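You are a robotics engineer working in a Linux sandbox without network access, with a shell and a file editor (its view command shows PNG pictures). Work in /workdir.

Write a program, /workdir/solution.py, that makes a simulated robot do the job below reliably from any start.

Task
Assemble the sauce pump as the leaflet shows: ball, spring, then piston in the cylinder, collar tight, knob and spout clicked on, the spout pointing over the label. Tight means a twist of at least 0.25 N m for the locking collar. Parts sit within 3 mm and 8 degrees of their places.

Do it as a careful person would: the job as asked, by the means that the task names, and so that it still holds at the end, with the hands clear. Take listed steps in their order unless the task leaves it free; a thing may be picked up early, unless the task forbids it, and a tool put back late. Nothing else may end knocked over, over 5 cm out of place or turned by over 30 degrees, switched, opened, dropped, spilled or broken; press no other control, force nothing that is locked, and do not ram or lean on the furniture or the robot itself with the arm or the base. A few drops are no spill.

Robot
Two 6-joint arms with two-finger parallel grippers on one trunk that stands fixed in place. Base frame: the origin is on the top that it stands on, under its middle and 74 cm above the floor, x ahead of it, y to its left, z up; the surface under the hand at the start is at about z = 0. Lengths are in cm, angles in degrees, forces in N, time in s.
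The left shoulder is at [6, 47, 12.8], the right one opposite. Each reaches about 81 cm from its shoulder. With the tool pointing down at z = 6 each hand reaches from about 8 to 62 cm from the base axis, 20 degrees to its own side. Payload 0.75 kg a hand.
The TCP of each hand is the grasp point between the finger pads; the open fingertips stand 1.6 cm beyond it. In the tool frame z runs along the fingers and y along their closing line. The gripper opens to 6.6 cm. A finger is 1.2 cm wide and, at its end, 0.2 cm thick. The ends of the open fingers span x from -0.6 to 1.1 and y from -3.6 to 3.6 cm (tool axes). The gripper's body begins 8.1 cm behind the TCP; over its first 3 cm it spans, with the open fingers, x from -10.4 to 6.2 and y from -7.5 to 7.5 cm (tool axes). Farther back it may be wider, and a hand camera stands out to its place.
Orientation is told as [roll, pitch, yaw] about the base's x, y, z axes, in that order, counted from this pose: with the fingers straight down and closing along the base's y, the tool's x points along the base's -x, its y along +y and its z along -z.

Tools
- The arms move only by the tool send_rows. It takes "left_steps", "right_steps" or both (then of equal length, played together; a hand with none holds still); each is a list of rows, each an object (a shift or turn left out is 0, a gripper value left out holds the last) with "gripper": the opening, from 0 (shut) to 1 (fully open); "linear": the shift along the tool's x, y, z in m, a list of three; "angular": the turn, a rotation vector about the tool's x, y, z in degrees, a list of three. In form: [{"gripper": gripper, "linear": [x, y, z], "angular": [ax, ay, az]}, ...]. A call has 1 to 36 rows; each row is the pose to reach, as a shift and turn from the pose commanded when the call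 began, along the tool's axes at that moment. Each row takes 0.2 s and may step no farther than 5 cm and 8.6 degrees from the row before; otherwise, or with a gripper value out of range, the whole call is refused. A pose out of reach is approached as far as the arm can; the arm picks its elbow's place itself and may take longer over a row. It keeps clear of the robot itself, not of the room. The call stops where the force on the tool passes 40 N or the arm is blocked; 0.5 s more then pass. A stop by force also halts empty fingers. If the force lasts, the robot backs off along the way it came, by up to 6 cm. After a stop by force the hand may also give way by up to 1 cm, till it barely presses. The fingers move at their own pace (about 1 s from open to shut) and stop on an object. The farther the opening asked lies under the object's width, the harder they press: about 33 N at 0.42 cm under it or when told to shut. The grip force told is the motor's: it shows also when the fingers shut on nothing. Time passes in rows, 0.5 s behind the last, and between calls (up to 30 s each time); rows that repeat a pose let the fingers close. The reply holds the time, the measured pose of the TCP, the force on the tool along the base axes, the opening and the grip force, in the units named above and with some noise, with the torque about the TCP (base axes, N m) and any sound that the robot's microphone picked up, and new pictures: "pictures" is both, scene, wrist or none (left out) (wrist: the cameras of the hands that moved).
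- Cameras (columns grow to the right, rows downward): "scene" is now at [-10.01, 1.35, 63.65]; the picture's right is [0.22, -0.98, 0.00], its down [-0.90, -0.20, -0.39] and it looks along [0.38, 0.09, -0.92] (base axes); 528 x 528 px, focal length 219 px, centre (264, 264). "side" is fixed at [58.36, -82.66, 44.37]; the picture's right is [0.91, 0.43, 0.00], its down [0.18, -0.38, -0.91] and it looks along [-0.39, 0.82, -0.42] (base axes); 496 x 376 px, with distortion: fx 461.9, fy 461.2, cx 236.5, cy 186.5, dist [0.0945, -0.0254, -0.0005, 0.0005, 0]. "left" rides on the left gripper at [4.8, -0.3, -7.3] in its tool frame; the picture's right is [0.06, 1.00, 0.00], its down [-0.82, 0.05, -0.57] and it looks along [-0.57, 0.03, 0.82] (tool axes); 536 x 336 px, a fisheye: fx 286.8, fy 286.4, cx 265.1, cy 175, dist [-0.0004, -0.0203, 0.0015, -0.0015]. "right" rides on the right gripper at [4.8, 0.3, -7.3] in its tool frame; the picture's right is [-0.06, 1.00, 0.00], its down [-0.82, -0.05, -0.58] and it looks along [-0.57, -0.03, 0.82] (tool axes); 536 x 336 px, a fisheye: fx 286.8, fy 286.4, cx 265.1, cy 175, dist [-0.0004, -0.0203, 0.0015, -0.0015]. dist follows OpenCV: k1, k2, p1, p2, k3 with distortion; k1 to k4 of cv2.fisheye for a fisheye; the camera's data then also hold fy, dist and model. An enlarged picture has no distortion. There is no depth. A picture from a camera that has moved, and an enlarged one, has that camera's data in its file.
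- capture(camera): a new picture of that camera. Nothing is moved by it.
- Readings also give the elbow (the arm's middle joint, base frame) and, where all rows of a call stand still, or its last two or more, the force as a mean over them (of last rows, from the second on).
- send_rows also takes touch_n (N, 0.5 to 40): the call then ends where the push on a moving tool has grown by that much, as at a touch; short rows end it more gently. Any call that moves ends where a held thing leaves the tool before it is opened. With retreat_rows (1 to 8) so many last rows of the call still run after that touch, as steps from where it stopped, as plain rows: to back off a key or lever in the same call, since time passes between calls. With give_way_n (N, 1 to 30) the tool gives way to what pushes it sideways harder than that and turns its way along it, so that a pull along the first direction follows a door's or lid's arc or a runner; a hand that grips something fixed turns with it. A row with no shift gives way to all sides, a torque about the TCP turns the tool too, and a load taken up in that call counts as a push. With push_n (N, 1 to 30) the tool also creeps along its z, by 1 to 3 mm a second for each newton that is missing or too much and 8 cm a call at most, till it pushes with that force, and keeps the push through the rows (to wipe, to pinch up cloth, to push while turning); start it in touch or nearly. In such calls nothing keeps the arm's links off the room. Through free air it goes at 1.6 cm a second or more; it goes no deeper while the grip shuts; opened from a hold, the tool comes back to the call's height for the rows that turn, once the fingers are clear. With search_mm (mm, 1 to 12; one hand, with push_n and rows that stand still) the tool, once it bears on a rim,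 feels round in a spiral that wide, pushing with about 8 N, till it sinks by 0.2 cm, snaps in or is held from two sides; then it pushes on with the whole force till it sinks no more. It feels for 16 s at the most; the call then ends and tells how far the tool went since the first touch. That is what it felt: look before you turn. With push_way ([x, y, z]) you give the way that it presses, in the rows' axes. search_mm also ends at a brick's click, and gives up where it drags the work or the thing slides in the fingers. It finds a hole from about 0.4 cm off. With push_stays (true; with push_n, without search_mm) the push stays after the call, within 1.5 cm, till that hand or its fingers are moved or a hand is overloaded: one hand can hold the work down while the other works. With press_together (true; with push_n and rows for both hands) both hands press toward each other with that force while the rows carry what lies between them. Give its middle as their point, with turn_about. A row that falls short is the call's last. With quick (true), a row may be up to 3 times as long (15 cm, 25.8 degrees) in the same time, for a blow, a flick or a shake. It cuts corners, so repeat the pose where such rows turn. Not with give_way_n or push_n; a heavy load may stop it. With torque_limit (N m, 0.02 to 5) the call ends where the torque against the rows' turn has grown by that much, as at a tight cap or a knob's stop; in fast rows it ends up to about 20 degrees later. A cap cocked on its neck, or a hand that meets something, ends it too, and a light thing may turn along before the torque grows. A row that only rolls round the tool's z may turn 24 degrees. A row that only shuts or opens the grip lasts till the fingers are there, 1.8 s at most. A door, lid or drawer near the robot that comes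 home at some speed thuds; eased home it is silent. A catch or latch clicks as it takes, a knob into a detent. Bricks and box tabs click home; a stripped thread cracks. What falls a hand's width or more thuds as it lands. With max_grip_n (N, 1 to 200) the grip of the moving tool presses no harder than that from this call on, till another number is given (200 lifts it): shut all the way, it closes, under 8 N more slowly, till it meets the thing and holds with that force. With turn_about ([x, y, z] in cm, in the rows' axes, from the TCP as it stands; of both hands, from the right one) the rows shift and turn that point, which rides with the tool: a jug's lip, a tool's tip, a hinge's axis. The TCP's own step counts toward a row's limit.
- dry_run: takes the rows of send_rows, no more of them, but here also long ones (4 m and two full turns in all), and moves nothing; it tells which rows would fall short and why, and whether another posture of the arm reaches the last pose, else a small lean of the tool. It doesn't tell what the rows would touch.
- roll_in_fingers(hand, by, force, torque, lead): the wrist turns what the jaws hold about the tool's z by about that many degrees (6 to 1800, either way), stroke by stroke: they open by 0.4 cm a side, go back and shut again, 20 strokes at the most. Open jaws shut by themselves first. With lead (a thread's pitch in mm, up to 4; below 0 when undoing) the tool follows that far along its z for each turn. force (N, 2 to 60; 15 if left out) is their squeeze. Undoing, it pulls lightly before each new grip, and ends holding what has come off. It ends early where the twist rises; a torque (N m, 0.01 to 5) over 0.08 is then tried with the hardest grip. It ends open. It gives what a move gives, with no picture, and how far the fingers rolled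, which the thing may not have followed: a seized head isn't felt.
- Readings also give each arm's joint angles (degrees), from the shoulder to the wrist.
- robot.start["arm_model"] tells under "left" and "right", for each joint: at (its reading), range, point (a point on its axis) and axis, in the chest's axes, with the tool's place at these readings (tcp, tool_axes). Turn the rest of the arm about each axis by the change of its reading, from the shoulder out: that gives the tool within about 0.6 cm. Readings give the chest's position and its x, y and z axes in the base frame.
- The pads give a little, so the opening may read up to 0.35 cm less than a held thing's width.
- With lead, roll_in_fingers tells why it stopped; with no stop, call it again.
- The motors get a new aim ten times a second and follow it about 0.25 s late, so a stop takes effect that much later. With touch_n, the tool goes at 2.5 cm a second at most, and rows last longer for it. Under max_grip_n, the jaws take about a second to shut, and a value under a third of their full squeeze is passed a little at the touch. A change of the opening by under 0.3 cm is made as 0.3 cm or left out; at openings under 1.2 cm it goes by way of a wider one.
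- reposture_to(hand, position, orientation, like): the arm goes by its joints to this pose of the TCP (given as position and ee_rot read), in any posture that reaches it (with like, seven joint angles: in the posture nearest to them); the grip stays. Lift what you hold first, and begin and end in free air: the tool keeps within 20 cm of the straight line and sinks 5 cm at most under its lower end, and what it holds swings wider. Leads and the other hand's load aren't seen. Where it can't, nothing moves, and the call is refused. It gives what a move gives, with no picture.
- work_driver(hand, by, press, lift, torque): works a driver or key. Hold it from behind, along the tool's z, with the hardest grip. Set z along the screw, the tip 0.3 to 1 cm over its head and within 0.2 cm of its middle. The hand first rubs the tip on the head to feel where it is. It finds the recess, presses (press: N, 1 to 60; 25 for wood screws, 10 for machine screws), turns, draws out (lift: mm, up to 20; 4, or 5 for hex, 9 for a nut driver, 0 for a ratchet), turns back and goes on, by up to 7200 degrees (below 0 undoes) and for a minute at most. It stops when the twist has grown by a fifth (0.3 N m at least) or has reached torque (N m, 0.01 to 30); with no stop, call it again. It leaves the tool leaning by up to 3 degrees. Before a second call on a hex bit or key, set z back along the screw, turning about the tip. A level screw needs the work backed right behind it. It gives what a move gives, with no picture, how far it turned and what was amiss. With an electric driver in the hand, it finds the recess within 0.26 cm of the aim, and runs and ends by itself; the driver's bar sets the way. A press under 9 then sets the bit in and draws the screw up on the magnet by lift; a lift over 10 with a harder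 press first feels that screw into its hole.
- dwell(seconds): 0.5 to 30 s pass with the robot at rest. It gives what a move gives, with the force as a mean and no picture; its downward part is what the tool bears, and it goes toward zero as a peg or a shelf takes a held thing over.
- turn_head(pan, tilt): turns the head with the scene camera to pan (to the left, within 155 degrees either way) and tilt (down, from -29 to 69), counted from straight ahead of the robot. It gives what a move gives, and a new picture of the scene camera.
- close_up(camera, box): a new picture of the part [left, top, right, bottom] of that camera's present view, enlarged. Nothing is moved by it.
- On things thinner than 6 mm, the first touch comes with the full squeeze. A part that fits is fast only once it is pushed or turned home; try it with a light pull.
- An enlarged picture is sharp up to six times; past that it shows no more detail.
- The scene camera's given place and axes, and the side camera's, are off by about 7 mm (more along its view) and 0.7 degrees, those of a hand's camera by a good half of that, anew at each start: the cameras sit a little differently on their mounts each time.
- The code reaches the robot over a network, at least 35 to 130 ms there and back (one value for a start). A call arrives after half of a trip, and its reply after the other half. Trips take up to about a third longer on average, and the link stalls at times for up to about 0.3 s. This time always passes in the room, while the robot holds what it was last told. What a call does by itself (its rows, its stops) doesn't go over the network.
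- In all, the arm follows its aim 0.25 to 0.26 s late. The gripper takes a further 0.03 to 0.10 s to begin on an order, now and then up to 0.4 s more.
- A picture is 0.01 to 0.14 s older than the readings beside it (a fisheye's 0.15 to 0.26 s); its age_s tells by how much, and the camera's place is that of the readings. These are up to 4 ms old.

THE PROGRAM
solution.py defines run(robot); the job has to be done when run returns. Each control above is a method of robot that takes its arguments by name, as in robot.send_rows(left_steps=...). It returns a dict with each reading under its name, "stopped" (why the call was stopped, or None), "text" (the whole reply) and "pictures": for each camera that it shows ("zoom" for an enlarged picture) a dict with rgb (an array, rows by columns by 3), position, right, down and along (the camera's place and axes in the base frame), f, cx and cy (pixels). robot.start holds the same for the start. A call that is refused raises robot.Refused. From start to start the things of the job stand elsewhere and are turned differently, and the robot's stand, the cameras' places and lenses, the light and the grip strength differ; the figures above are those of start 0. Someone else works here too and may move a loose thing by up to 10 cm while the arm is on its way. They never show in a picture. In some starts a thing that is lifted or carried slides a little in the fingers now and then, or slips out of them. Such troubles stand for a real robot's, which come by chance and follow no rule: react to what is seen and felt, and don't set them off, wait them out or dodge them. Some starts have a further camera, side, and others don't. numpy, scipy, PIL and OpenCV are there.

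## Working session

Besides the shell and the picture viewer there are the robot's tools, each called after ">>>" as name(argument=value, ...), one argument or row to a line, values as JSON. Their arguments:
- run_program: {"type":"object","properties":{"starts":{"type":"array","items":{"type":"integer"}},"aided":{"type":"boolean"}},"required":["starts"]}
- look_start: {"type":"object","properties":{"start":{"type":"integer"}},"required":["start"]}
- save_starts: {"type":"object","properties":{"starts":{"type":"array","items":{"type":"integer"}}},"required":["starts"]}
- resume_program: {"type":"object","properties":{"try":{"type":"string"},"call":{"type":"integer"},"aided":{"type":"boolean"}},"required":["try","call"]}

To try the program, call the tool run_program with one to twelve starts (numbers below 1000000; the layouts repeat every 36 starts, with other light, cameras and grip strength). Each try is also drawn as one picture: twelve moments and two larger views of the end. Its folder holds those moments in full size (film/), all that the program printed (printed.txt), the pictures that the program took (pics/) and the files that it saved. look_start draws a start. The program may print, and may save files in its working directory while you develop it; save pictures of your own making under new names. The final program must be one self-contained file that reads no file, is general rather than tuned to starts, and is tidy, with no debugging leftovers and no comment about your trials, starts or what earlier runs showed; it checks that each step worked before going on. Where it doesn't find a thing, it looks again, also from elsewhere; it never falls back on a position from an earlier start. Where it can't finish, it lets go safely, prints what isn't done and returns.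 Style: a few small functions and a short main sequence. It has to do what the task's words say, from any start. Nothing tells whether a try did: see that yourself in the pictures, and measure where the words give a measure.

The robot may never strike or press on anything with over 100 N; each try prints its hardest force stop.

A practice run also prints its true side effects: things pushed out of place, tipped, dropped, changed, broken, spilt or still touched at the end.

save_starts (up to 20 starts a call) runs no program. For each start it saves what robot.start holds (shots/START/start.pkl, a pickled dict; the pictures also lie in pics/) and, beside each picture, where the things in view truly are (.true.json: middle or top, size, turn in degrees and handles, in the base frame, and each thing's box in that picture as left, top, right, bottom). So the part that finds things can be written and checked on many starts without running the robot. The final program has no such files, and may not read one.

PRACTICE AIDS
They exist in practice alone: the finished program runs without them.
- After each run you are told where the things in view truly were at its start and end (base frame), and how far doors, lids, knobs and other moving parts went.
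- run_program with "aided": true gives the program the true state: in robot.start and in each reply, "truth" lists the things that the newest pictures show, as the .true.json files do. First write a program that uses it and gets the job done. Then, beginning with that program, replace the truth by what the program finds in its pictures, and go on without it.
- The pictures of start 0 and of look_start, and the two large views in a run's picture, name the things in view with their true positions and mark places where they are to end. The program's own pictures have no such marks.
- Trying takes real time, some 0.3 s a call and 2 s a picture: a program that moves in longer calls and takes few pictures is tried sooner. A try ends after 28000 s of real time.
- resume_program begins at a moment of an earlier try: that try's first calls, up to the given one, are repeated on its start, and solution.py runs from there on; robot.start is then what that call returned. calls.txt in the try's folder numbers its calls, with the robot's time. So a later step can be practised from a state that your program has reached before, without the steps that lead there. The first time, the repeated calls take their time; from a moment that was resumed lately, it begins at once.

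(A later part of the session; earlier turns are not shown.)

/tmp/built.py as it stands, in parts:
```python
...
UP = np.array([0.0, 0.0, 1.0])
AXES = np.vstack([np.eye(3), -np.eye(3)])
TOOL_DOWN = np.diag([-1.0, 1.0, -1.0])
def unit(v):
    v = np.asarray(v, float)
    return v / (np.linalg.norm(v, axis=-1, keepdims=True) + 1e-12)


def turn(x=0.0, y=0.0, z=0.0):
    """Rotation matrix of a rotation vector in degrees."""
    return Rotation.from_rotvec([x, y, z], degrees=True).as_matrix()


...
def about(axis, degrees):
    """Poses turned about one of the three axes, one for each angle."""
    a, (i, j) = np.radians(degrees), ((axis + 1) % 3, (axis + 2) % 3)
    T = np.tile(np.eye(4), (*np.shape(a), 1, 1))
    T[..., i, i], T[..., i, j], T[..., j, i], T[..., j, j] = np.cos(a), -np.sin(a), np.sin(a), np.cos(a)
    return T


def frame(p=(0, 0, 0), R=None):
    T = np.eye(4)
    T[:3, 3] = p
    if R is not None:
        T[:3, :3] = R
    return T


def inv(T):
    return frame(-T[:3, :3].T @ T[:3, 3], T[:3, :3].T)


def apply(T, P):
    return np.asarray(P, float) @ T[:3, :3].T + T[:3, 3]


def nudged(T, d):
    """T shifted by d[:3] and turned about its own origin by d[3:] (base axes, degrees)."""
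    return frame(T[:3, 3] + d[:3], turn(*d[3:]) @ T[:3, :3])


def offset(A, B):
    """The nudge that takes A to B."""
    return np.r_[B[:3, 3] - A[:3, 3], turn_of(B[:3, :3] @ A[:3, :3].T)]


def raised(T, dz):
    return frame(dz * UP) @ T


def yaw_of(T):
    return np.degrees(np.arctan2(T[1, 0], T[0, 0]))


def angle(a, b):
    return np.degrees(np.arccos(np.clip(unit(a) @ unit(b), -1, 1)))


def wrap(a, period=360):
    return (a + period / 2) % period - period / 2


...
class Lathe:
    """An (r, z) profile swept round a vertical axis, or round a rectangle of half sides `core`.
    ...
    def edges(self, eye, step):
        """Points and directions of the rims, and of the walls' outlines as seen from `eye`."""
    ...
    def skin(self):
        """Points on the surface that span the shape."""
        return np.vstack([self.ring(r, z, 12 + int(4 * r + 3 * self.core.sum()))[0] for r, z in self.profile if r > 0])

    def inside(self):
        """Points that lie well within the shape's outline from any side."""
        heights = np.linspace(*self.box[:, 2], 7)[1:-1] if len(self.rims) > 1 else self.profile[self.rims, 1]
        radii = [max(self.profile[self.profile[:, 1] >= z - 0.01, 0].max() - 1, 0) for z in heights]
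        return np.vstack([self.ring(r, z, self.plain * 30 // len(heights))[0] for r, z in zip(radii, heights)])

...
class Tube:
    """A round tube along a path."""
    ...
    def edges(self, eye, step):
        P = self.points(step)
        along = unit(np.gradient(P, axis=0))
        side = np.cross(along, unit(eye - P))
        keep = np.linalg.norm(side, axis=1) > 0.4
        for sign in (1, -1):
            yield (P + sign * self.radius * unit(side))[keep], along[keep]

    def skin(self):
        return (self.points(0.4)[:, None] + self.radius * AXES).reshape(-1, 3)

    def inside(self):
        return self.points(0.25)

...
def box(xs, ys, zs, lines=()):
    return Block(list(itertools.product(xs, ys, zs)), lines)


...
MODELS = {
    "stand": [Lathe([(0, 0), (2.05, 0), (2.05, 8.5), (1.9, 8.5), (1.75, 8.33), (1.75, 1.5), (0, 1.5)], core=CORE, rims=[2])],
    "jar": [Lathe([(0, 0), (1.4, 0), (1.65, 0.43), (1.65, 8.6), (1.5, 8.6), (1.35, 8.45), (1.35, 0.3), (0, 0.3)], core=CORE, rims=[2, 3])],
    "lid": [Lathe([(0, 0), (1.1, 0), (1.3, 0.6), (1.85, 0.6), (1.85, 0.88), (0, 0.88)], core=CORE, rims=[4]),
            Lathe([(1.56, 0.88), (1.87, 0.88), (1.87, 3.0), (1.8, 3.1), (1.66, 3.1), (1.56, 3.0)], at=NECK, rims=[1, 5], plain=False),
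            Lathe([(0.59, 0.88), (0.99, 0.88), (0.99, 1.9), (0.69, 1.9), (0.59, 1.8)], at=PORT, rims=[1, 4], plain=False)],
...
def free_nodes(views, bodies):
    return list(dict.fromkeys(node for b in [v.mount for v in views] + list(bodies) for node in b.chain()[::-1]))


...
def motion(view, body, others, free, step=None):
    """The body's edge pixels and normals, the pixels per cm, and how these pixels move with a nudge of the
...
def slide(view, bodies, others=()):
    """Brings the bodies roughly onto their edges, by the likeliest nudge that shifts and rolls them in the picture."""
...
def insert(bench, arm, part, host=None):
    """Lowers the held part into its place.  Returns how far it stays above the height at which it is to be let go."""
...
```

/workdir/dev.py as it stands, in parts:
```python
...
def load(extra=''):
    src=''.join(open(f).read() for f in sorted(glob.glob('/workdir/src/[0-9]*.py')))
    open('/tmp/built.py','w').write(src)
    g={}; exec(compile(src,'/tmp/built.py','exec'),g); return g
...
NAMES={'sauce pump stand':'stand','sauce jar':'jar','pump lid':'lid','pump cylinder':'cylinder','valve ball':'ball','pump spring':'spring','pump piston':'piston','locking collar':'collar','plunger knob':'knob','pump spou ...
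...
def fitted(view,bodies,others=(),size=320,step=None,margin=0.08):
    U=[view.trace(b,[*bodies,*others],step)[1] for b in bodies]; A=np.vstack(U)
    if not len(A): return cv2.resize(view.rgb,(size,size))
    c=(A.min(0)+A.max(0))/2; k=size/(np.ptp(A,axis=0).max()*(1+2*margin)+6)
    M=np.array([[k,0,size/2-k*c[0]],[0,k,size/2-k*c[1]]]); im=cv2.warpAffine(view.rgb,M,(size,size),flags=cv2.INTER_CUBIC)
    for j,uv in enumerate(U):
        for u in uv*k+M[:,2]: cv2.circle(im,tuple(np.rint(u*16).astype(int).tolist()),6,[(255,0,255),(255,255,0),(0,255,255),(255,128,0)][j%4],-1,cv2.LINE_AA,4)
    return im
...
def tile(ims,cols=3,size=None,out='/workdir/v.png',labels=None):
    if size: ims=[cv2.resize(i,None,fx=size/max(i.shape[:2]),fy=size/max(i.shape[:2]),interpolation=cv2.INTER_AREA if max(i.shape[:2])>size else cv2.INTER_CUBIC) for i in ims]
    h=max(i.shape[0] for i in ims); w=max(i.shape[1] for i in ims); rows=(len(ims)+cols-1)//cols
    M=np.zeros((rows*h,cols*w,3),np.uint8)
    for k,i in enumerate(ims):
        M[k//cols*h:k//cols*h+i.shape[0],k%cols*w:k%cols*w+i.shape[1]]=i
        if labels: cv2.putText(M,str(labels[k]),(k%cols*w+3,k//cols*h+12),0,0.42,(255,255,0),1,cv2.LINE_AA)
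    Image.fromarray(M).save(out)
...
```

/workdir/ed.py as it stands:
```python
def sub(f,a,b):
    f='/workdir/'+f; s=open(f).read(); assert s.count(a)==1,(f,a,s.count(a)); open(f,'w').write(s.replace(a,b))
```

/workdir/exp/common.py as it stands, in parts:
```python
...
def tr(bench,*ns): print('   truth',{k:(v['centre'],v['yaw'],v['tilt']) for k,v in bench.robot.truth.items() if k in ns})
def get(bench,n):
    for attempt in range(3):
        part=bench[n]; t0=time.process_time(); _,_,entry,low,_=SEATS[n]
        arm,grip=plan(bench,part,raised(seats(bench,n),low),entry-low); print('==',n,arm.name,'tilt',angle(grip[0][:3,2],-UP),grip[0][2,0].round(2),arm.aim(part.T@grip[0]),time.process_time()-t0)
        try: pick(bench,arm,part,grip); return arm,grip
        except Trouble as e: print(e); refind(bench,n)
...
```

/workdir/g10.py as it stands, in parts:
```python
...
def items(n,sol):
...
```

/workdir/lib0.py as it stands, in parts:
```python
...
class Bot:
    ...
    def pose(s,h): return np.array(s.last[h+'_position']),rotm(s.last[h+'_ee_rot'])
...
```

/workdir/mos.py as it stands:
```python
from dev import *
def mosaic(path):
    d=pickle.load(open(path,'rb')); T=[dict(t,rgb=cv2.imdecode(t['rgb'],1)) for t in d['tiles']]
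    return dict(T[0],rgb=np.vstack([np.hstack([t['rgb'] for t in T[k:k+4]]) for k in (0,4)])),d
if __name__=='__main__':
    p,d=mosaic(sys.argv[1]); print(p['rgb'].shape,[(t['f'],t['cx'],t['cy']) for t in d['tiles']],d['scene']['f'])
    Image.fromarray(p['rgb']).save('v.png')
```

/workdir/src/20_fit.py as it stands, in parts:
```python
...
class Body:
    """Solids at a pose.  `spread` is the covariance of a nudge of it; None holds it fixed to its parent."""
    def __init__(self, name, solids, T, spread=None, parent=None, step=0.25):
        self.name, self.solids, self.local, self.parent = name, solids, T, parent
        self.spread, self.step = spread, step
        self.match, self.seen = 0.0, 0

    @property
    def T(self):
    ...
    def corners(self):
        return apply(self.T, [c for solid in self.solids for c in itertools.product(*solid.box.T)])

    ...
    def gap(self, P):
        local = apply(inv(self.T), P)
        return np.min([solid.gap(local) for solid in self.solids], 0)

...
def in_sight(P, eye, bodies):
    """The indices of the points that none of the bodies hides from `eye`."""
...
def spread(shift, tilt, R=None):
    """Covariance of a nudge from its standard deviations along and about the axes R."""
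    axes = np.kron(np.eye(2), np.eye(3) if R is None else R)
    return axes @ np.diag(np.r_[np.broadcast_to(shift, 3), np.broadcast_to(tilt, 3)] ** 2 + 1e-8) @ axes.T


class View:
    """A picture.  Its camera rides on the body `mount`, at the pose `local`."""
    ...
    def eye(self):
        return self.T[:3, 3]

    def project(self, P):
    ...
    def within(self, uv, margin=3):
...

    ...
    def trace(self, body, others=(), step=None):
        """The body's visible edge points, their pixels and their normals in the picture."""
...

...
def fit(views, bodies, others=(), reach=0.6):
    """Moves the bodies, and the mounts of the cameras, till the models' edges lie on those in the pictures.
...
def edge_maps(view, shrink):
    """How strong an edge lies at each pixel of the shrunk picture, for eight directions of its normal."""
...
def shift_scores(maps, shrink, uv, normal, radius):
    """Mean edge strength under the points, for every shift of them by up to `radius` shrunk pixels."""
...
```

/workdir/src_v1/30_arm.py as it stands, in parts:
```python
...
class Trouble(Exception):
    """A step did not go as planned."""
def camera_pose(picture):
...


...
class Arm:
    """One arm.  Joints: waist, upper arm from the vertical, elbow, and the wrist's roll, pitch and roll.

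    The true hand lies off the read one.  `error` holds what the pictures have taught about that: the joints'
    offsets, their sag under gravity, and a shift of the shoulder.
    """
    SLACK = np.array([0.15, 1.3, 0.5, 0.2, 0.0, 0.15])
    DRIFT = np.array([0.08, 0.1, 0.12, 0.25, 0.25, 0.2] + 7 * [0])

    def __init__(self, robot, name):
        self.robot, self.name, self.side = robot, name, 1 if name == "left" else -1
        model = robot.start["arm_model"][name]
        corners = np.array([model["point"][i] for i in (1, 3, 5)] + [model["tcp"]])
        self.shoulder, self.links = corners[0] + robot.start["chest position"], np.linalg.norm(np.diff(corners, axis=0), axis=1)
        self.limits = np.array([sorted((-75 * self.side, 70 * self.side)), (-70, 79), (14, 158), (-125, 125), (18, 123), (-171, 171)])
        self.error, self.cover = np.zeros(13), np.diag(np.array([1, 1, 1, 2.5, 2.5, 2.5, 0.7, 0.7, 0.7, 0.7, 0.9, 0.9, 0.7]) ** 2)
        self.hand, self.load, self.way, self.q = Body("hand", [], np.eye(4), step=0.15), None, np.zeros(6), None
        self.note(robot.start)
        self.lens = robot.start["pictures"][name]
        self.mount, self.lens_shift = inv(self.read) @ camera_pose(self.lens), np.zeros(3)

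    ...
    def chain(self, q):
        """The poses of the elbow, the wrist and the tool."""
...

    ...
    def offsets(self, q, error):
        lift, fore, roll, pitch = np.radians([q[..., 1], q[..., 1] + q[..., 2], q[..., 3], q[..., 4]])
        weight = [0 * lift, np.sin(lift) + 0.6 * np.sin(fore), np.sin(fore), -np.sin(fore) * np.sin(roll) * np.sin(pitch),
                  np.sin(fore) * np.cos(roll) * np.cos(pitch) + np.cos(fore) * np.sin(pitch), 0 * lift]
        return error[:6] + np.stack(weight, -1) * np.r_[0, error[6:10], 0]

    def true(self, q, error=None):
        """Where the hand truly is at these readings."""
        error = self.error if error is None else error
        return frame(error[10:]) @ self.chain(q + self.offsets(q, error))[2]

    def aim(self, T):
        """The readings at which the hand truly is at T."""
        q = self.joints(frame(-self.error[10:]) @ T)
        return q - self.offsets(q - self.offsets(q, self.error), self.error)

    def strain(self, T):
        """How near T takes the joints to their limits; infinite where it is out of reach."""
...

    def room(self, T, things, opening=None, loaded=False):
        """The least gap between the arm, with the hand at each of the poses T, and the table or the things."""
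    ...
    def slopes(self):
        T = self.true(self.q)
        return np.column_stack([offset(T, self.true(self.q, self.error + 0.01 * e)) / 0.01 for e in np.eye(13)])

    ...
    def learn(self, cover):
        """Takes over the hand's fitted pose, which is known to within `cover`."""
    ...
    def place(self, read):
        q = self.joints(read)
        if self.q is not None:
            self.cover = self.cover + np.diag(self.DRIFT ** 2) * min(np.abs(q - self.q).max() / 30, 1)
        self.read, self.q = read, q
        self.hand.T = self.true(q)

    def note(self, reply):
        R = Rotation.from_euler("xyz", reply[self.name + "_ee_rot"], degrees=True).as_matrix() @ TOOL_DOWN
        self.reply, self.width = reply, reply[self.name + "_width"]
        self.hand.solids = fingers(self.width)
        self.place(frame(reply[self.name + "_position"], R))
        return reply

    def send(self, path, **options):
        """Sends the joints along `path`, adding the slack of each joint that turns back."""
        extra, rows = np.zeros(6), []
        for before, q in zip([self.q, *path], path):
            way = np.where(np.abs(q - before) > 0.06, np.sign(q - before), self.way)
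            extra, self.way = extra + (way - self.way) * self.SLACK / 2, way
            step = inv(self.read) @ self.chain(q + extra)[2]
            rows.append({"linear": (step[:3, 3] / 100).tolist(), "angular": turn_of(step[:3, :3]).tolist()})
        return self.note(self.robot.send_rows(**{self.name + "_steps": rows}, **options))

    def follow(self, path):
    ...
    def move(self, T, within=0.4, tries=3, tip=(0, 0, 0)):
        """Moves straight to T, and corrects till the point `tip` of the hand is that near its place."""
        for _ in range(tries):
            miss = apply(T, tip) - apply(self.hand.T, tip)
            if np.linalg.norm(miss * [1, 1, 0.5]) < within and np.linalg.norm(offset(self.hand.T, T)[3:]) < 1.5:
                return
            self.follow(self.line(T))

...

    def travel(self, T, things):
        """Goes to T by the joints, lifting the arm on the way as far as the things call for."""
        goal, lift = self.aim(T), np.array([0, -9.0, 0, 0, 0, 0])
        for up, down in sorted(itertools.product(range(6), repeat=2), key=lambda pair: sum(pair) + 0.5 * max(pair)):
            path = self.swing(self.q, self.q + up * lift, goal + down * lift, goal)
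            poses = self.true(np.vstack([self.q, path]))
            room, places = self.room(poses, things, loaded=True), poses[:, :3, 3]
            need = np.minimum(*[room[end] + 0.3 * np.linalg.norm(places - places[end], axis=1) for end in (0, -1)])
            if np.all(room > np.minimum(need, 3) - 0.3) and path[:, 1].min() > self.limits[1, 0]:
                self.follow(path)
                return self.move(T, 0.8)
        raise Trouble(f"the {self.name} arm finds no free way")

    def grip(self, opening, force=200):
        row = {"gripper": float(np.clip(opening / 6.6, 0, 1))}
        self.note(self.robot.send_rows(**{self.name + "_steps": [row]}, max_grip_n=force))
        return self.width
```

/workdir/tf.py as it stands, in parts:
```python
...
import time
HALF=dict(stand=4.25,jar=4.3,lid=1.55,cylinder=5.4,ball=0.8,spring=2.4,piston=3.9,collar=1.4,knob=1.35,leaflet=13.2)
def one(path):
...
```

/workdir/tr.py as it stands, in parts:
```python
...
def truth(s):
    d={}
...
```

View /workdir/v.png

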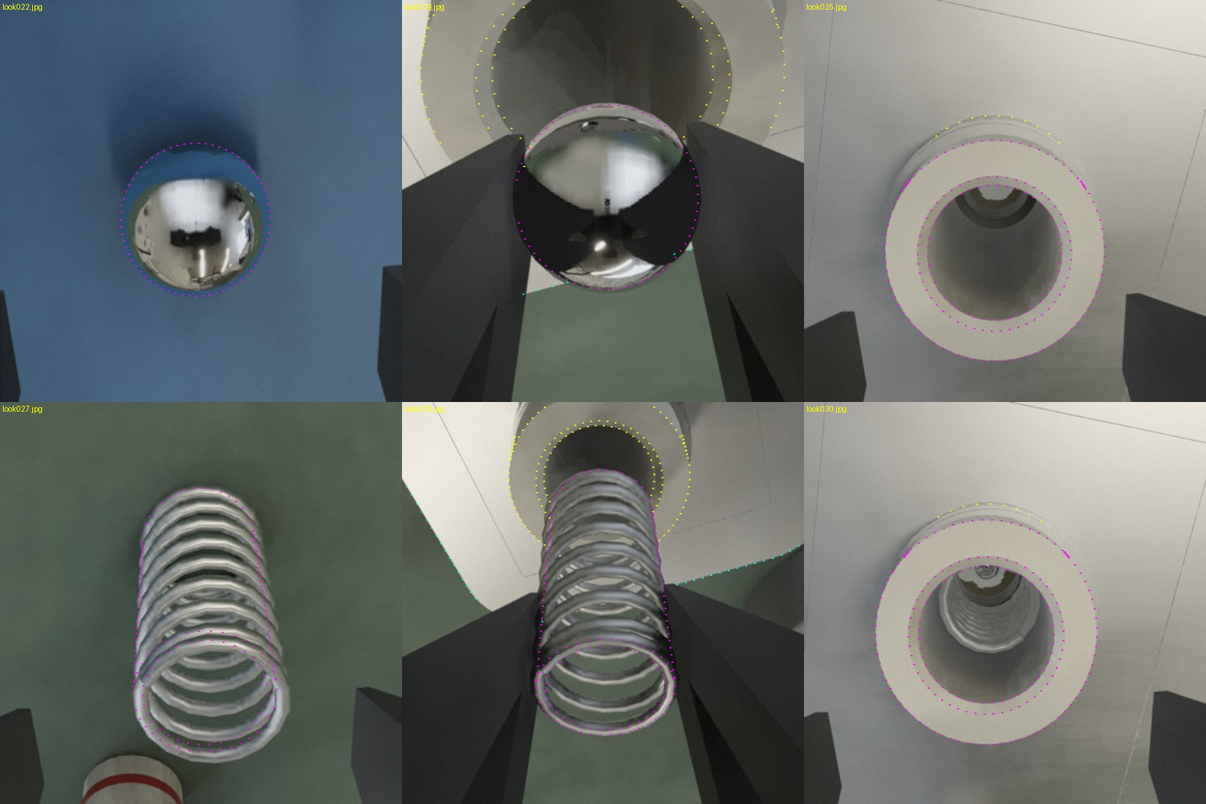

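```bash
cd /workdir && python3 - <<'EOF'
from ed import sub
f='src/30_arm.py'
sub(f,'''    The true hand lies off the read one.  `error` holds what the pictures have taught about that: the joints'
    offsets, their sag under gravity, and a shift of the shoulder.
    """''','''    The true hand lies off the read one.  `error` holds what the pictures have taught about that: the joints'
    offsets, their sag under gravity, a shift of the shoulder, and offsets that only hold near the present posture.
    """''')
sub(f,"    DRIFT = np.array([0.08, 0.1, 0.12, 0.25, 0.25, 0.2] + 7 * [0])\n","    LOCAL = np.array([0.15, 0.25, 0.3, 0.6, 0.6, 0.5])\n")
sub(f,"np.zeros(13), np.diag(np.array([1, 1, 1, 2.5, 2.5, 2.5, 0.7, 0.7, 0.7, 0.7, 0.9, 0.9, 0.7]) ** 2)","np.zeros(19), np.diag(np.r_[1, 1, 1, 2.5, 2.5, 2.5, 0.7, 0.7, 0.7, 0.7, 1.3, 1.3, 0.6, self.LOCAL] ** 2)")
sub(f,"return error[:6] + np.stack(weight","return error[:6] + error[13:] + np.stack(weight")
sub(f,"return frame(error[10:]) @","return frame(error[10:13]) @")
sub(f,"frame(-self.error[10:]) @ T","frame(-self.error[10:13]) @ T")
sub(f,"for e in np.eye(13)]","for e in np.eye(len(self.error))]")
sub(f,"""            self.cover = self.cover + np.diag(self.DRIFT ** 2) * min(np.abs(q - self.q).max() / 30, 1)
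""","""            moved = np.abs(q - self.q)
            keep = np.r_[np.ones(13), np.exp(-(moved + 0.4 * moved[:5].max()) / 40)]
            self.error = keep * self.error
            self.cover = self.cover * np.outer(keep, keep) + np.diag(np.r_[np.zeros(13), self.LOCAL ** 2] * (1 - keep ** 2))
""")
sub(f,'''        self.reply, self.width = reply, reply[self.name + "_width"]
''','''        self.reply, self.width, self.borne = reply, reply[self.name + "_width"], reply[self.name + "_ft_force"][2]
''')
sub(f,'''        return self.note(self.robot.send_rows(**{self.name + "_steps": rows}, **options))
''','''        return self.rows(rows, **options)
''')
sub(f,'''    def send(self, path, **options):''','''    def rows(self, rows, **options):
        try:
            return self.note(self.robot.send_rows(**{self.name + "_steps": rows}, **options))
        except self.robot.Refused as refusal:
            raise Trouble(f"the {self.name} arm refused to move: {refusal}") from None

    def send(self, path, **options):''')
sub(f,'''        row = {"gripper": float(np.clip(opening / 6.6, 0, 1))}
        self.note(self.robot.send_rows(**{self.name + "_steps": [row]}, max_grip_n=force))
        return self.width
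''','''        self.rows([{"gripper": float(np.clip(opening / 6.6, 0, 1))}], max_grip_n=force)
        return self.width

    def press(self, force, count=8, **options):
        """Pushes straight down, with some newtons more than `force`."""
        return self.rows([{"linear": [0, 0, 0]}] * count, push_n=force, push_way=(-self.hand.T[2, :3]).tolist(), **options)

    def roll(self, by, step, ahead=0.0, **options):
        """Rolls the hand about its own axis, going `ahead` along it."""
        shares = np.linspace(0, 1, int(np.ceil(abs(by) / step)) + 1)[1:]
        return self.rows([{"linear": [0, 0, s * ahead / 100], "angular": [0, 0, s * by]} for s in shares], **options)
''')
EOF
cat > src/35_find.py <<'EOF'

# ---------------------------------------------------------------- finding things anywhere on the table

TABLE = np.array([[-5.0, -62.0], [68.0, 62.0]])
ON_TABLE = spread([0.25, 0.25, 0.04], [0.2, 0.2, 1.5])
LARGE = ("leaflet", "rack", "jar", "lid", "stand")
ROUND = ("knob", "collar", "cylinder", "spring", "piston", "ball")
SURE, LIKELY = 0.33, 0.15

# thing: its colour, and the tilts at which it may rest
LOOKS = {
    "leaflet": ("white", (0,)), "rack": ("blue", (0,)), "jar": ("dark", (0,)), "lid": ("pale", (0,)), "stand": ("pale", (0,)),
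    "knob": ("red", (0, 180, 53)), "collar": ("dark", (0, 180, 90)), "cylinder": ("pale", (0, 88)), "piston": ("pale", (0, 95)),
    "spring": ("pale", (0, 90)), "ball": ("pale", (0,)), "spout": ("pale", (-97, 97)),
}


def thing(name, T=np.eye(4), doubt=ON_TABLE):
    return Body(name, MODELS[name], T, doubt, step=0.25 if name in LARGE else 0.15)


def table_grid(step):
    return np.array([(x, y, 0) for x in np.arange(*TABLE[:, 0], step) for y in np.arange(*TABLE[:, 1], step)])


def sample(image, uv):
    cells = np.rint(uv).astype(int)
    return image[np.clip(cells[..., 1], 0, image.shape[0] - 1), np.clip(cells[..., 0], 0, image.shape[1] - 1)]


class Finder:
    """Seeks things in one view, by their colour against the green mat and by their edges."""

    def __init__(self, view, known):
        self.view, self.known, self.maps = view, [], {}
        log = np.log(cv2.GaussianBlur(view.rgb.astype(np.float32), (0, 0), 1.2) + 8)
        uv = view.project(table_grid(2))
        mat = sample(log, uv[view.within(uv)])
        log -= np.median(mat[np.argsort(mat @ [0.5, -1, 0.5])[:len(mat) // 2 + 1]], 0)
        light, warm = log.mean(2), log[..., 0] - log[..., 2]
        red, blue = np.clip((warm - 0.45) / 0.2, 0, 1), np.clip((-warm - 0.3) / 0.2, 0, 1)
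        grey = np.clip((log @ np.float32([0.5, -1, 0.5]) - 0.04) / 0.05, 0, 1) * (1 - red) * (1 - blue)
        pale, dark = grey * np.clip(light / 0.2 + 2, 0, 1), grey * np.clip(-light / 0.15, 0, 1)
        green = cv2.erode((grey + red + blue < 0.1).astype(np.uint8), np.ones((11, 11), np.uint8))
        outlines = [c for c in cv2.findContours(green, cv2.RETR_EXTERNAL, cv2.CHAIN_APPROX_SIMPLE)[0] if cv2.contourArea(c) > 0.01 * green.size]
        on_mat = cv2.fillConvexPoly(0 * green, cv2.convexHull(np.vstack(outlines)), 1) if outlines else green
        self.paints = {"white": pale, "red": red * on_mat, "blue": blue * on_mat, "dark": dark * on_mat, "pale": pale * on_mat}
        for body in known:
            self.explain(body)

    def explain(self, body):
        """Takes a known body's colour out of the search."""
        self.known.append(body)
        mask = np.zeros(self.view.size[::-1], np.uint8)
        for solid in body.solids:
            for P in np.array_split(solid.skin(), 12 if isinstance(solid, Tube) else 1):
                uv = self.view.project(apply(body.T, P))
                cv2.fillConvexPoly(mask, cv2.convexHull(np.clip(uv, -5000, 5000).astype(np.int32)), 1)
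        mask = cv2.dilate(mask, np.ones(2 * [21 if body.name == "leaflet" else 7], np.uint8)) > 0
        for paint in ("pale", "dark", "red") if body.name not in ("rack", "jar") else (LOOKS[body.name][0],):
            self.paints[paint][mask] *= 0.3

    def pixels(self, p):
        """Pixels per cm of a shift along x and y at the point p."""
        return (self.view.project(p + np.eye(3)[:2]) - self.view.project(p)).T

    def guesses(self, body, turns, cell, height):
        """The body's likeliest poses with one of the turns, best first."""
        view, paint = self.view, self.paints[LOOKS[body.name][0]]
        body.T = np.eye(4)
        middle, hull, inner = body.middle, body.hull(), np.vstack([solid.inside() for solid in body.solids])
        sites = table_grid(14 * cell)
        sites = sites[view.within(view.project(sites), -20)]
        if not len(sites):
            return []
        shrink = max(1, round(cell * np.linalg.norm(self.pixels(sites.mean(0)), axis=0).max()))
        if shrink not in self.maps:
            self.maps[shrink] = edge_maps(view, shrink)
        paint = cv2.resize(paint, self.maps[shrink][0].shape[::-1], interpolation=cv2.INTER_AREA)
        near = cv2.dilate(paint, np.ones((17, 17), np.uint8))
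        poses = np.array([frame(-(R @ middle) * [1, 1, 0] + (height - (hull @ R[2]).min()) * UP, R) for R in turns])
        colour = np.array([sample(near, view.project(sites[:, None] + apply(T, inner)) / shrink).mean(1) for T in poses])
        found = []
        for k in np.argsort(-colour.ravel())[:min(np.sum(colour > 0.6 * colour.max()), 400 + 2 * len(turns))]:
            body.T = frame(sites[k % len(sites)]) @ poses[k // len(sites)]
            _, uv, normal = view.trace(body, step=max(2 * cell, 0.3))
            if len(uv) > 6:
                scores = shift_scores(self.maps[shrink], shrink, uv, normal, 10)
                scores *= shift_scores([paint] * 8, shrink, view.project(apply(body.T, inner)), inner[:, :2], 10)
                shift = np.linalg.solve(self.pixels(body.middle), shrink * (np.array(np.unravel_index(scores.argmax(), scores.shape))[::-1] - 10))
                found.append((scores.max(), frame([*shift, 0]) @ body.T))
        best = []
        for _, T in sorted(found, key=lambda pair: -pair[0]):
            if len(best) < 8 + len(turns) // 100 and all(np.abs(apply(T, hull) - apply(other, hull)).max() > 3 * cell for other in best):
                best.append(T)
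        return best

    def rate(self, name, T, doubt, reach=0.6):
        """The thing, fitted from the pose T on, with a `score` for how well it then suits the picture."""
        body = thing(name, T, doubt)
        others = [other for other in self.known if other.gap(body.middle[None])[0] < 25]
        if min([other.gap(apply(T, body.hull())).min() for other in others], default=0) > -1.5:
            fit([self.view], [body], others, reach)
            inner = apply(body.T, np.vstack([solid.inside() for solid in body.solids]))
            uv = self.view.project(inner[in_sight(inner, self.view.eye, others)])
            colour = sample(self.paints[LOOKS[name][0]], uv[self.view.within(uv)])
            body.score = body.match * colour.sum() / max(len(colour), 0.7 * len(inner))
        return body

    def find(self, name, tilts, height=0):
        """The thing, as it best suits the picture at one of the tilts; a tilt of None stands for any pose."""
        best, body = thing(name), thing(name)
        cell = max(np.linalg.norm(np.ptp(body.corners(), axis=0)) / 40, 0.17)
        for tilt in tilts:
            yaws = range(-150, -29, 6) if name == "leaflet" else (0,) if name in ROUND and tilt in (0, 180) else range(0, 360, 6)
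            if tilt is None:
                turns, cell, doubt = Rotation.random(3000, random_state=0).as_matrix(), 1.5 * cell, spread(0.5, 10)
            else:
                turns, doubt = [turn(z=yaw) @ turn(y=tilt) for yaw in yaws], spread([3 * cell, 3 * cell, 0.04], [0.3, 0.3, 3])
            rated = [self.rate(name, T, doubt, max(2 * cell, 0.6)) for T in self.guesses(body, turns, cell, height)]
            best = max([best, *rated], key=lambda candidate: candidate.score)
        return best
EOF
python3 - <<'EOF'
import sys; sys.path.insert(0,'/workdir')
from ed import sub
sub('src/20_fit.py',"self.match, self.seen = 0.0, 0\n\n","self.match, self.seen, self.score = 0.0, 0, 0.0\n\n")
EOF
python3 mos.py runs/029_start8/d.pkl; python3 - <<'EOF'
import sys; sys.path.insert(0,'/workdir')
from mos import *
ims=[]
for s in (8,5,2,3):
    p,d=mosaic(f'/workdir/runs/029_start{s}/d.pkl'); H,B=pickle.load(open(f'/workdir/runs/029_start{s}/found.pkl','rb'))
    v=View(p,Body('h',[],H),np.eye(4)); R=dict(B)['rack']; c=v.project(apply(R,(17,-3,3))).astype(int); print(s,R[:3,3],yaw_of(R))
    ims.append(cv2.resize(p['rgb'][max(c[1]-100,0):c[1]+100,c[0]-100:c[0]+100],None,fx=2,fy=2,interpolation=cv2.INTER_CUBIC))
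tile(ims,4)
EOF
```

```text
(1056, 2112, 3) [(792.0, 1056.0, 528.0), (792.0, 528.0, 528.0), (792.0, 0.0, 528.0), (792.0, -528.0, 528.0), (792.0, 1056.0, 0.0), (792.0, 528.0, 0.0), (792.0, 0.0, 0.0), (792.0, -528.0, 0.0)] 198.0
8 [ 28.18 -27.32   0.04] -90.39032308609582
5 [ 28.4  -28.13   0.01] -90.18747402379567
2 [ 28.59 -27.12   0.  ] -89.38157121501135
3 [ 28.43 -28.     0.04] -90.98551208337227
```

View /workdir/v.png

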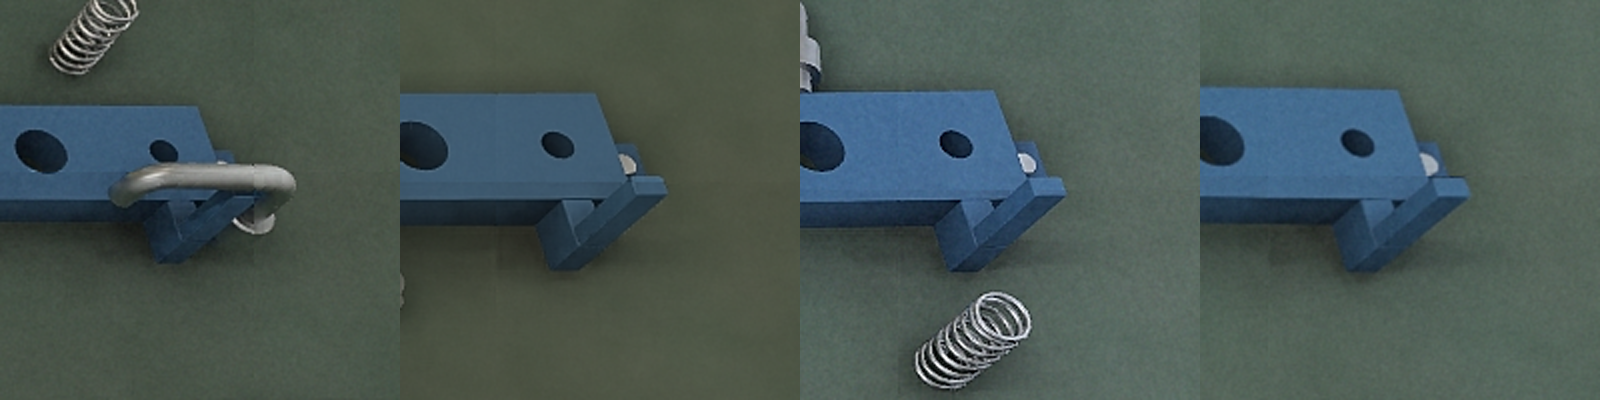

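```bash
cd /workdir && cat > src/40_look.py <<'EOF'

# ---------------------------------------------------------------- looking with the hands

SIGHT = unit([-0.34, 0, 0.94])
FOUND = 0.35


def drum(radius, height):
    return Lathe([(0, 0), (radius, 0), (radius, height), (0, height)])


class Bench:
    """The robot, and what it knows of the things before it."""

    def __init__(self, robot):
        self.robot, self.arms, self.things, self.head = robot, [Arm(robot, name) for name in ("left", "right")], {}, None
        self.fixtures = [Body("post", [drum(6, 3), Tube([(0, 0, 0), (-12, 0, 45)], 3.5)], np.eye(4))]
        self.fixtures += [Body("foot", [drum(12.3, 1.5), drum(8.5, 15), box((-20, 0), (-6, 6), (0, 10))], frame(arm.shoulder * [1, 1, 0]))
                          for arm in self.arms]

    def __getitem__(self, name):
        if name not in self.things:
            raise Trouble(f"the {name} is not to be found")
        return self.things[name]

    def around(self, *but):
        """All that stands in the way."""
        loads = [arm.load for arm in self.arms]
        return [body for body in (*self.things.values(), *self.fixtures) if body not in but and body not in loads]

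    def pump(self):
        """The stand, and the parts that have been put into it."""
        return [body for body in self.things.values() if lineage(body)[-1].name == "stand"]

    def near(self, arm, bodies):
        """What may hide the bodies from the arm's camera."""
        P = np.vstack([body.corners() for body in bodies])
        return [arm.hand] + [body for body in self.things.values() if body.gap(P).min() < 10]

    def park(self, arm):
        rest = np.array([25.0 * arm.side, -10, 95, 0, 95, arm.q[5]])
        if np.abs(arm.q - rest).max() > 5:
            arm.travel(arm.true(np.r_[rest[:5], np.clip(rest[5], -90, 90)]), self.around(), 3)

    def travel(self, arm, T, within=0.8):
        for other in self.arms:
            if other is not arm and other.side * other.q[0] < 15:
                self.park(other)
        arm.travel(T, self.around(), within)


def lineage(body):
    return [] if body is None else [body] + lineage(body.parent)


def look(bench, arm, *groups, margin=1.0):
    """Fits the hand and the groups of bodies to a new picture.  Nothing changes unless each group's first body is found."""
    bodies = [body for group in groups for body in group]
    others, wide = bench.near(arm, bodies), arm.wide()
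    P = np.vstack([wide.trace(group[0], others)[0] for group in groups])
    if not len(P):
        return None
    view = arm.view(np.vstack([P + margin * way for way in AXES]))
    arm.hand.spread = arm.doubt()
    before = [(node, node.local) for node in free_nodes([view], bodies)]
    for group in groups:
        slide(view, group, others)
    cover = fit([view], bodies, others)
    if all(group[0].match > FOUND and group[0].seen > 12 for group in groups):
        arm.learn(cover[:6, :6])
        return view
    for node, local in before:
        node.local = local
    return None


def look_at_fingers(arm):
    """Finds how the camera sits on the hand."""
    lens = Body("lens", [], np.eye(4), spread(0.3, 0.02))
    hand = Body("hand", arm.hand.solids, np.eye(4), step=0.15)
    view = View(arm.lens, lens, arm.mount)
    slide(view, [hand])
    fit([view], [hand], reach=0.3)
    if hand.match > FOUND:
        arm.lens_shift = lens.p


def postures(azimuths, tilts, leans=(0,)):
    """Turns of a hand that points down: about the vertical, about its closing line, and sideways."""
    a, t, s = np.array(list(itertools.product(azimuths, tilts, leans)), float).T
    return about(2, a) @ frame(R=TOOL_DOWN) @ about(1, t) @ about(0, s)


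def slanted(*slants, azimuths=range(0, 360, 30)):
    """Directions at these angles from the vertical."""
    return np.array([turn(z=a) @ turn(y=s) @ UP for s in slants for a in (azimuths if s else (0,))])


def cheapest(cost, extra):
    """The index with the least `cost + extra(indices)` and that sum; `extra` is only asked where it matters."""
    order, best = np.argsort(cost), (None, np.inf)
    for k in range(0, len(order), 40):
        some = order[k:k + 40]
        if not cost[some[0]] < best[1]:
            break
        total = cost[some] + extra(some)
        best = min(best, (some[total.argmin()], total.min()), key=lambda pair: pair[1])
    return best


def viewpoint(bench, arm, target, sides, distance):
    """The cost of seeing the point `target` with the hand's camera from one of the sides, and the hand's pose for it."""
    sides = np.array([side for side in sides if len(in_sight(target[None] + 9 * side, target + distance * side, bench.around()))]).reshape(-1, 3)
    turns = postures(range(0, 360, 15), range(-70, 41, 10), (-30, -15, 0, 15, 30))
    askew = 1 + turns[:, :3, :3] @ SIGHT @ sides.T
    i, j = np.nonzero(askew < 0.05)
    T = turns[i] @ frame(-arm.mount[:3, 3])
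    T[:, :3, 3] += target + distance * sides[j]
    cost = arm.strain(T) + 60 * askew[i, j] + np.abs(arm.aim(T) - arm.q) @ [2, 2, 2, 1, 1, 1] / 100
    k, cost = cheapest(cost, lambda some: np.where(arm.room(T[some], bench.around(), loaded=True) > 3, 0, np.inf))
    return cost, None if k is None else T[k]


def approach(bench, arms, target, sides, distance=25):
    """Takes the camera of one of the arms to where it sees the point `target`.  Returns that arm, or None."""
    (_, T), arm = min([(viewpoint(bench, arm, target, sides, distance), arm) for arm in arms], key=lambda pair: pair[0][0])
    if T is not None:
        bench.travel(arm, T)
        return arm
    return None


def lookout(bench, arm, T, hosts, ring):
    """A pose near T from which the camera, looking past the held part, best tells where the points `ring` of the hosts are."""
    shifts = np.array(list(itertools.product(*2 * [(-12, -8, -4.5, -2, 0, 2, 4.5, 8, 12)], (0, 3, 7))), float)
    poses = np.array([frame(shift) @ T for shift in shifts])
    fine = np.isfinite(arm.strain(poses)) & (arm.room(poses, bench.around(), loaded=True) > 1.2)
    cost = np.where(fine, 0.006 * np.linalg.norm(shifts, axis=1), np.inf)
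    here, others, wide = arm.hand.T, bench.near(arm, hosts) + [arm.load], arm.wide()
    arm.hand.spread = spread(0.4, 1.0)
    free = free_nodes([wide], hosts)

    def doubt(k):
        arm.hand.T = poses[k]
        information = np.linalg.inv(arm.hand.spread)
        for host in hosts:
            uv, _, scale, J, _ = motion(wide, host, others, free, 0.5)
            J = (J[:, :6] / scale)[wide.within(uv, 12)]
            information = information + J.T @ J / 0.25 ** 2
        moves = np.array([np.r_[way, np.radians(np.cross(p - arm.hand.p, way))] for p in ring for way in np.diag([1, 1, 0.4])])
        return np.sqrt(np.sum(moves @ np.linalg.inv(information) * moves) / len(ring))

    k = cheapest(cost, lambda some: np.array([doubt(k) if fine[k] else 0 for k in some]))[0]
    arm.hand.T = here
    return T if k is None else poses[k]


def get_bearings(bench, arm):
    """Teaches the arm where it truly is, by looks at the large things."""
    marks = [bench[name] for name in ("lid", "jar", "stand", "rack") if name in bench.things]
    count = 0
    for mark in sorted(marks, key=lambda mark: np.linalg.norm(mark.p - arm.shoulder)):
        if count < 3 and approach(bench, [arm], mark.middle, slanted(0, 20, 40 if count == 0 else 0)):
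            count += bool(look(bench, arm, [mark], margin=3))
    if not count:
        raise Trouble(f"the {arm.name} hand's camera recognises nothing")


def find_label(bench):
    """Turns the stand's frame so that its label lies toward -y."""
    stand, matches = bench["stand"], {}
    for yaw in (0, 180):
        label = Body("label", MODELS["label"], frame(R=turn(z=yaw)), spread(0.05, 0.5), stand, 0.15)
        sides = slanted(40, 55, azimuths=yaw_of(label.T) - 90 + np.arange(-45, 46, 15))
        arm = approach(bench, bench.arms, label.middle, sides, 26)
        view = arm and look(bench, arm, [stand], margin=2)
        if view:
            fit([view], [label], bench.near(arm, [label]), 0.3)
            matches[yaw] = label.match if label.seen > 60 else 0.42
            if label.match > 0.6 and label.seen > 60:
                break
    if all(abs(match - 0.42) < 0.05 for match in matches.values()):
        raise Trouble("the label is not to be seen")
    if matches.get(180, 0.42) > matches.get(0, 0.42):
        stand.T = stand.T @ about(2, 180)
EOF
cat > src/45_survey.py <<'EOF'

# ---------------------------------------------------------------- surveying the table


def overview(bench):
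    """The head camera's view of the table, put together from enlarged parts, and the robot's own parts in it."""
    for arm in bench.arms:
        bench.park(arm)
    if bench.head is None:
        picture = bench.robot.turn_head(pan=0, tilt=60)["pictures"]["scene"]
        bench.head, bench.tile = Body("head", [], camera_pose(picture)), len(picture["rgb"]) // 4
    tiles = [[bench.robot.close_up(camera="scene", box=[bench.tile * k for k in (c, r, c + 1, r + 1)])["pictures"]["zoom"]
              for c in range(4)] for r in (1, 2)]
    picture = dict(tiles[0][0], rgb=np.vstack([np.hstack([tile["rgb"] for tile in row]) for row in tiles]))
    links = [[arm.shoulder] + [T[:3, 3] for T in arm.chain(arm.q)] for arm in bench.arms]
    return Finder(View(picture, bench.head, np.eye(4)), bench.fixtures + [Body("arm", [Tube(path, 4.5)], np.eye(4)) for path in links])


def locate(bench, finder, name, thorough):
    """The thing as the finder sees it: where it was last, else anywhere."""
    known = bench.things.get(name)
    last = known.T if known else raised(bench["rack"].T, 2) if name == "ball" and "rack" in bench.things else None
    best = thing(name) if last is None else finder.rate(name, last, spread([0.4, 0.4, 0.04], [0.3, 0.3, 2]))
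    tilts = LOOKS[name][1]
    for some in [tilts] if name == "spout" else [[tilt] for tilt in tilts]:
        if best.score < SURE:
            best = max(best, finder.find(name, some, known.p[2] if known and known.parent else 0), key=lambda body: body.score)
    if thorough and name not in LARGE and best.score < SURE + 0.1 * (name == "spout"):
        best = max(best, finder.find(name, [None]), key=lambda body: body.score)
    return best


def settle(bench, found):
    """Takes over where a thing was found.  A part of the pump takes the whole pump along."""
    known = bench.things.setdefault(found.name, found)
    if known in bench.pump():
        shift = offset(known.T, found.T)
        yaw = wrap(yaw_of(found.T) - yaw_of(known.T), 360 if known.name == "lid" else 180)
        if np.hypot(*shift[:2]) > 1 or abs(yaw) > 4:
            bench["stand"].T = nudged(bench["stand"].T, [*shift[:2], 0, 0, 0, yaw])
    else:
        known.T, known.spread, known.score = found.T, ON_TABLE if found.spread[3, 3] < 1 else found.spread, found.score


def survey(bench):
    """Finds the pump and all loose things with the head camera.  What is not seen is taken to be where it was."""
    first, finder = bench.head is None, overview(bench)
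    built = [body.name for body in bench.pump()]
    top = next((name for name in ("lid", "jar") if name in built), "stand")
    wanted = [name for name in LOOKS if name == top or name not in built + [arm.load.name for arm in bench.arms if arm.load]]
    for names, least in itertools.product((LARGE, [name for name in LOOKS if name not in LARGE]), (SURE, LIKELY)):
        for name in [name for name in names if name in wanted and (name != "spout" or least == LIKELY)]:
            found = locate(bench, finder, name, least == LIKELY)
            if found.score > least:
                wanted.remove(name)
                settle(bench, found)
                for body in bench.pump() if name == top else [bench[name]]:
                    finder.explain(body)
        if first and names is LARGE and least == LIKELY and bench.things:
            bench.head.spread = spread(0.9, 0.7)
            for body in bench.things.values():
                body.spread = spread([1, 1, 0.04], [0.2, 0.2, 2])
            fit([finder.view], list(bench.things.values()))
            for body in bench.things.values():
                body.spread = ON_TABLE
            bench.head.spread, finder = None, Finder(finder.view, finder.known)


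def seek(bench, name):
    """Looks for a thing with the hands' cameras: behind what hides the table from the head, then all over it."""
    behind = [body.p * [1, 1, 0] + 10 * unit((body.p - bench.head.p) * [1, 1, 0]) for body in bench.around() if body.name in ("stand", "jar")]
    for site in behind + [np.array([x, y, 0.0]) for y in (-40, -15, 15, 40) for x in (18, 45)]:
        arm = approach(bench, [arm for arm in bench.arms if not arm.load], site, slanted(0, 15, 30), 30)
        if arm:
            view = arm.view(site + 20 * AXES)
            found = locate(bench, Finder(view, [*bench.around(), arm.hand]), name, False)
            if found.score > SURE:
                return settle(bench, found)
    raise Trouble(f"the {name} is not to be found")
EOF
python3 - <<'EOF'
import sys; sys.path.insert(0,'/workdir')
from ed import sub
sub('src/30_arm.py','def travel(self, T, things):','def travel(self, T, things, within):')
sub('src/30_arm.py','''                return self.move(T, 0.8)''','''                return self.move(T, within)''')
sub('src/30_arm.py','np.linalg.norm(offset(self.hand.T, T)[3:]) < 1.5:','np.linalg.norm(offset(self.hand.T, T)[3:]) < max(1.5, 3 * within):')
EOF
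cat > fake.py <<'EOF'
# offline stand-in for the robot: serves a saved mosaic, for testing survey() and the planners
from dev import *
import dev, tr, time
HALF=dict(stand=4.25,jar=4.3,lid=1.55,cylinder=5.4,ball=0.8,spring=2.4,piston=3.9,collar=1.4,knob=1.35,leaflet=13.2)
class Fake:
    Refused=RuntimeError
    def __init__(s,start,d=None): s.start=pickle.load(open(f'/workdir/shots/{start%36}/start.pkl','rb')); s.d=d; s.k=0
    def dec(s,p): return dict(p,rgb=cv2.imdecode(p['rgb'],1))
    def turn_head(s,**k): return dict(pictures=dict(scene=s.dec(s.d['scene'])))
    def close_up(s,**k): s.k+=1; return dict(pictures=dict(zoom=s.dec(s.d['tiles'][(s.k-1)%8])))
def parked(start,d=None):
    b=Bench(Fake(start,d))
    for a in b.arms: a.place(a.chain(np.array([25.0*a.side,-10,95,0,95,0]))[2])
    return b
def truths(s): return {NAMES[k]:t for k,t in tr.truth(s%36).items() if k in NAMES}
def true_bench(s):
    b=parked(s); odd=pickle.load(open('/workdir/odd.pkl','rb')) if os.path.exists('/workdir/odd.pkl') else {}
    for n,t in truths(s).items():
        c=np.array(t['centre'],float)
        if n=='spout': R=turn(z=t['yaw']+180)@turn(y=-t['tilt']); T=odd.get(s,frame(c-R@[0,-2.9,3.25],R))
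        else: T=frame(c*[1,1,0]+(2*UP if n=='ball' else 0),turn(z=t['yaw']))
        b.things[n]=thing(n,T)
        if n=='ball': b.things['rack']=thing('rack',frame(c*[1,1,0],turn(z=-90)))
    return b
EOF
cat > tf.py <<'EOF'
from fake import *
def one(path):
    s=int(path.split('start')[1].split('/')[0]); d=pickle.load(open(path,'rb')); b=parked(s,d); T=truths(s); t0=time.process_time(); survey(b); o=f'{s}: {time.process_time()-t0:.0f}s '
    for n in LOOKS:
        if n not in b.things: o+=f'{n} NONE | '; continue
        x=b[n]; t=T.get(n if n!='rack' else 'ball'); c=x.p if n=='rack' else x.middle; e=np.linalg.norm((c-t['centre'])[:2])
        ye=wrap(yaw_of(x.T)-t['yaw'],180 if n in('stand','jar') else 360) if n in LARGE else angle(x.T[:3,2],UP)-t['tilt']
        o+=f'{n[:3]} {x.score:.2f}'+(f' E{e:.1f}' if e>2.8 else '')+(f' A{ye:.0f}' if abs(ye)>3 else '')+' | '
    pickle.dump((b.head.T,[(x.name,x.T) for x in b.things.values()]),open(path[:-5]+'found.pkl','wb'))
    v=overview(b).view; B=list(b.things.values()); t0=time.process_time(); survey(b); print(o,f'again {time.process_time()-t0:.0f}s',flush=True)
    return fitted(v,[x for x in B if x.name=='spout'] or B,B,200)
if __name__=='__main__':
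    from multiprocessing import Pool
    tile(Pool(2).map(one,sys.argv[1:],1),6)
EOF
export OMP_NUM_THREADS=1; python3 tf.py runs/029_start*/d.pkl
```

```text
0: 43s lea 0.69 | rac 0.67 | jar 0.69 | lid 0.41 | sta 0.65 | kno 0.73 | col 0.74 | cyl 0.69 | pis 0.60 | spr 0.66 | bal 0.57 | spo 0.37 A-5 |  again 25s
1: 44s lea 0.81 | rac 0.64 | jar 0.70 | lid 0.78 | sta 0.61 | kno 0.75 | col 0.72 | cyl 0.64 | pis 0.59 | spr 0.66 | bal 0.38 E13.0 | spo 0.42 A5 |  again 25s
11: 20s lea 0.63 E3.2 | rac 0.62 | jar 0.66 | lid 0.39 | sta 0.67 | kno 0.75 | col 0.77 | cyl 0.45 | pis 0.59 | spr 0.65 | bal 0.48 | spo 0.52 |  again 2s
10: 41s lea 0.65 | rac 0.46 | jar 0.50 | lid 0.76 | sta 0.43 | kno 0.74 | col 0.72 | cyl 0.73 | pis 0.59 | spr 0.58 | bal 0.50 | spo 0.41 A-4 |  again 24s
2: 43s lea 0.88 | rac 0.57 | jar 0.66 | lid 0.80 | sta 0.87 | kno 0.75 | col 0.67 | cyl 0.65 | pis 0.63 | spr 0.69 | bal 0.48 | spo 0.42 |  again 25s
3: 43s lea 0.82 | rac 0.64 | jar 0.66 | lid 0.58 | sta 0.71 | kno 0.75 | col 0.69 | cyl 0.71 | pis 0.57 | spr 0.55 | bal 0.41 E12.7 | spo 0.34 |  again 24s
4: 43s lea 0.84 | rac 0.71 | jar 0.70 | lid 0.78 | sta 0.87 | kno 0.76 | col 0.72 | cyl 0.76 | pis 0.65 | spr 0.56 | bal 0.46 | spo 0.46 |  again 2s
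6: 44s lea 0.85 | rac 0.64 | jar 0.67 | lid 0.69 | sta 0.88 | kno 0.74 | col 0.65 | cyl 0.42 | pis 0.60 | spr 0.64 | bal 0.44 E9.3 | spo 0.46 |  again 2s
5: 61s lea 0.67 | rac 0.55 | jar 0.58 | lid 0.72 | sta 0.93 | kno 0.78 | col 0.73 | cyl 0.38 | pis 0.66 | spr 0.51 E24.2 A149 | bal 0.47 E9.6 | spo 0.38 |  again 21s
7: 41s lea 0.83 | rac 0.67 | jar 0.80 | lid 0.69 | sta 0.78 | kno 0.72 | col 0.71 | cyl 0.66 | pis 0.61 | spr 0.68 | bal 0.39 E11.2 | spo 0.44 |  again 2s
9: 18s lea 0.75 | rac 0.57 | jar 0.69 | lid 0.72 | sta 0.69 | kno 0.74 | col 0.65 | cyl 0.65 | pis 0.64 | spr 0.63 | bal 0.50 | spo 0.44 |  again 1s
8: 34s lea 0.61 | rac 0.55 | jar 0.68 | lid 0.71 | sta 0.89 | kno 0.68 | col 0.71 | cyl 0.75 | pis 0.65 | spr 0.69 | bal 0.40 | spo 0.21 A110 |  again 18s
```

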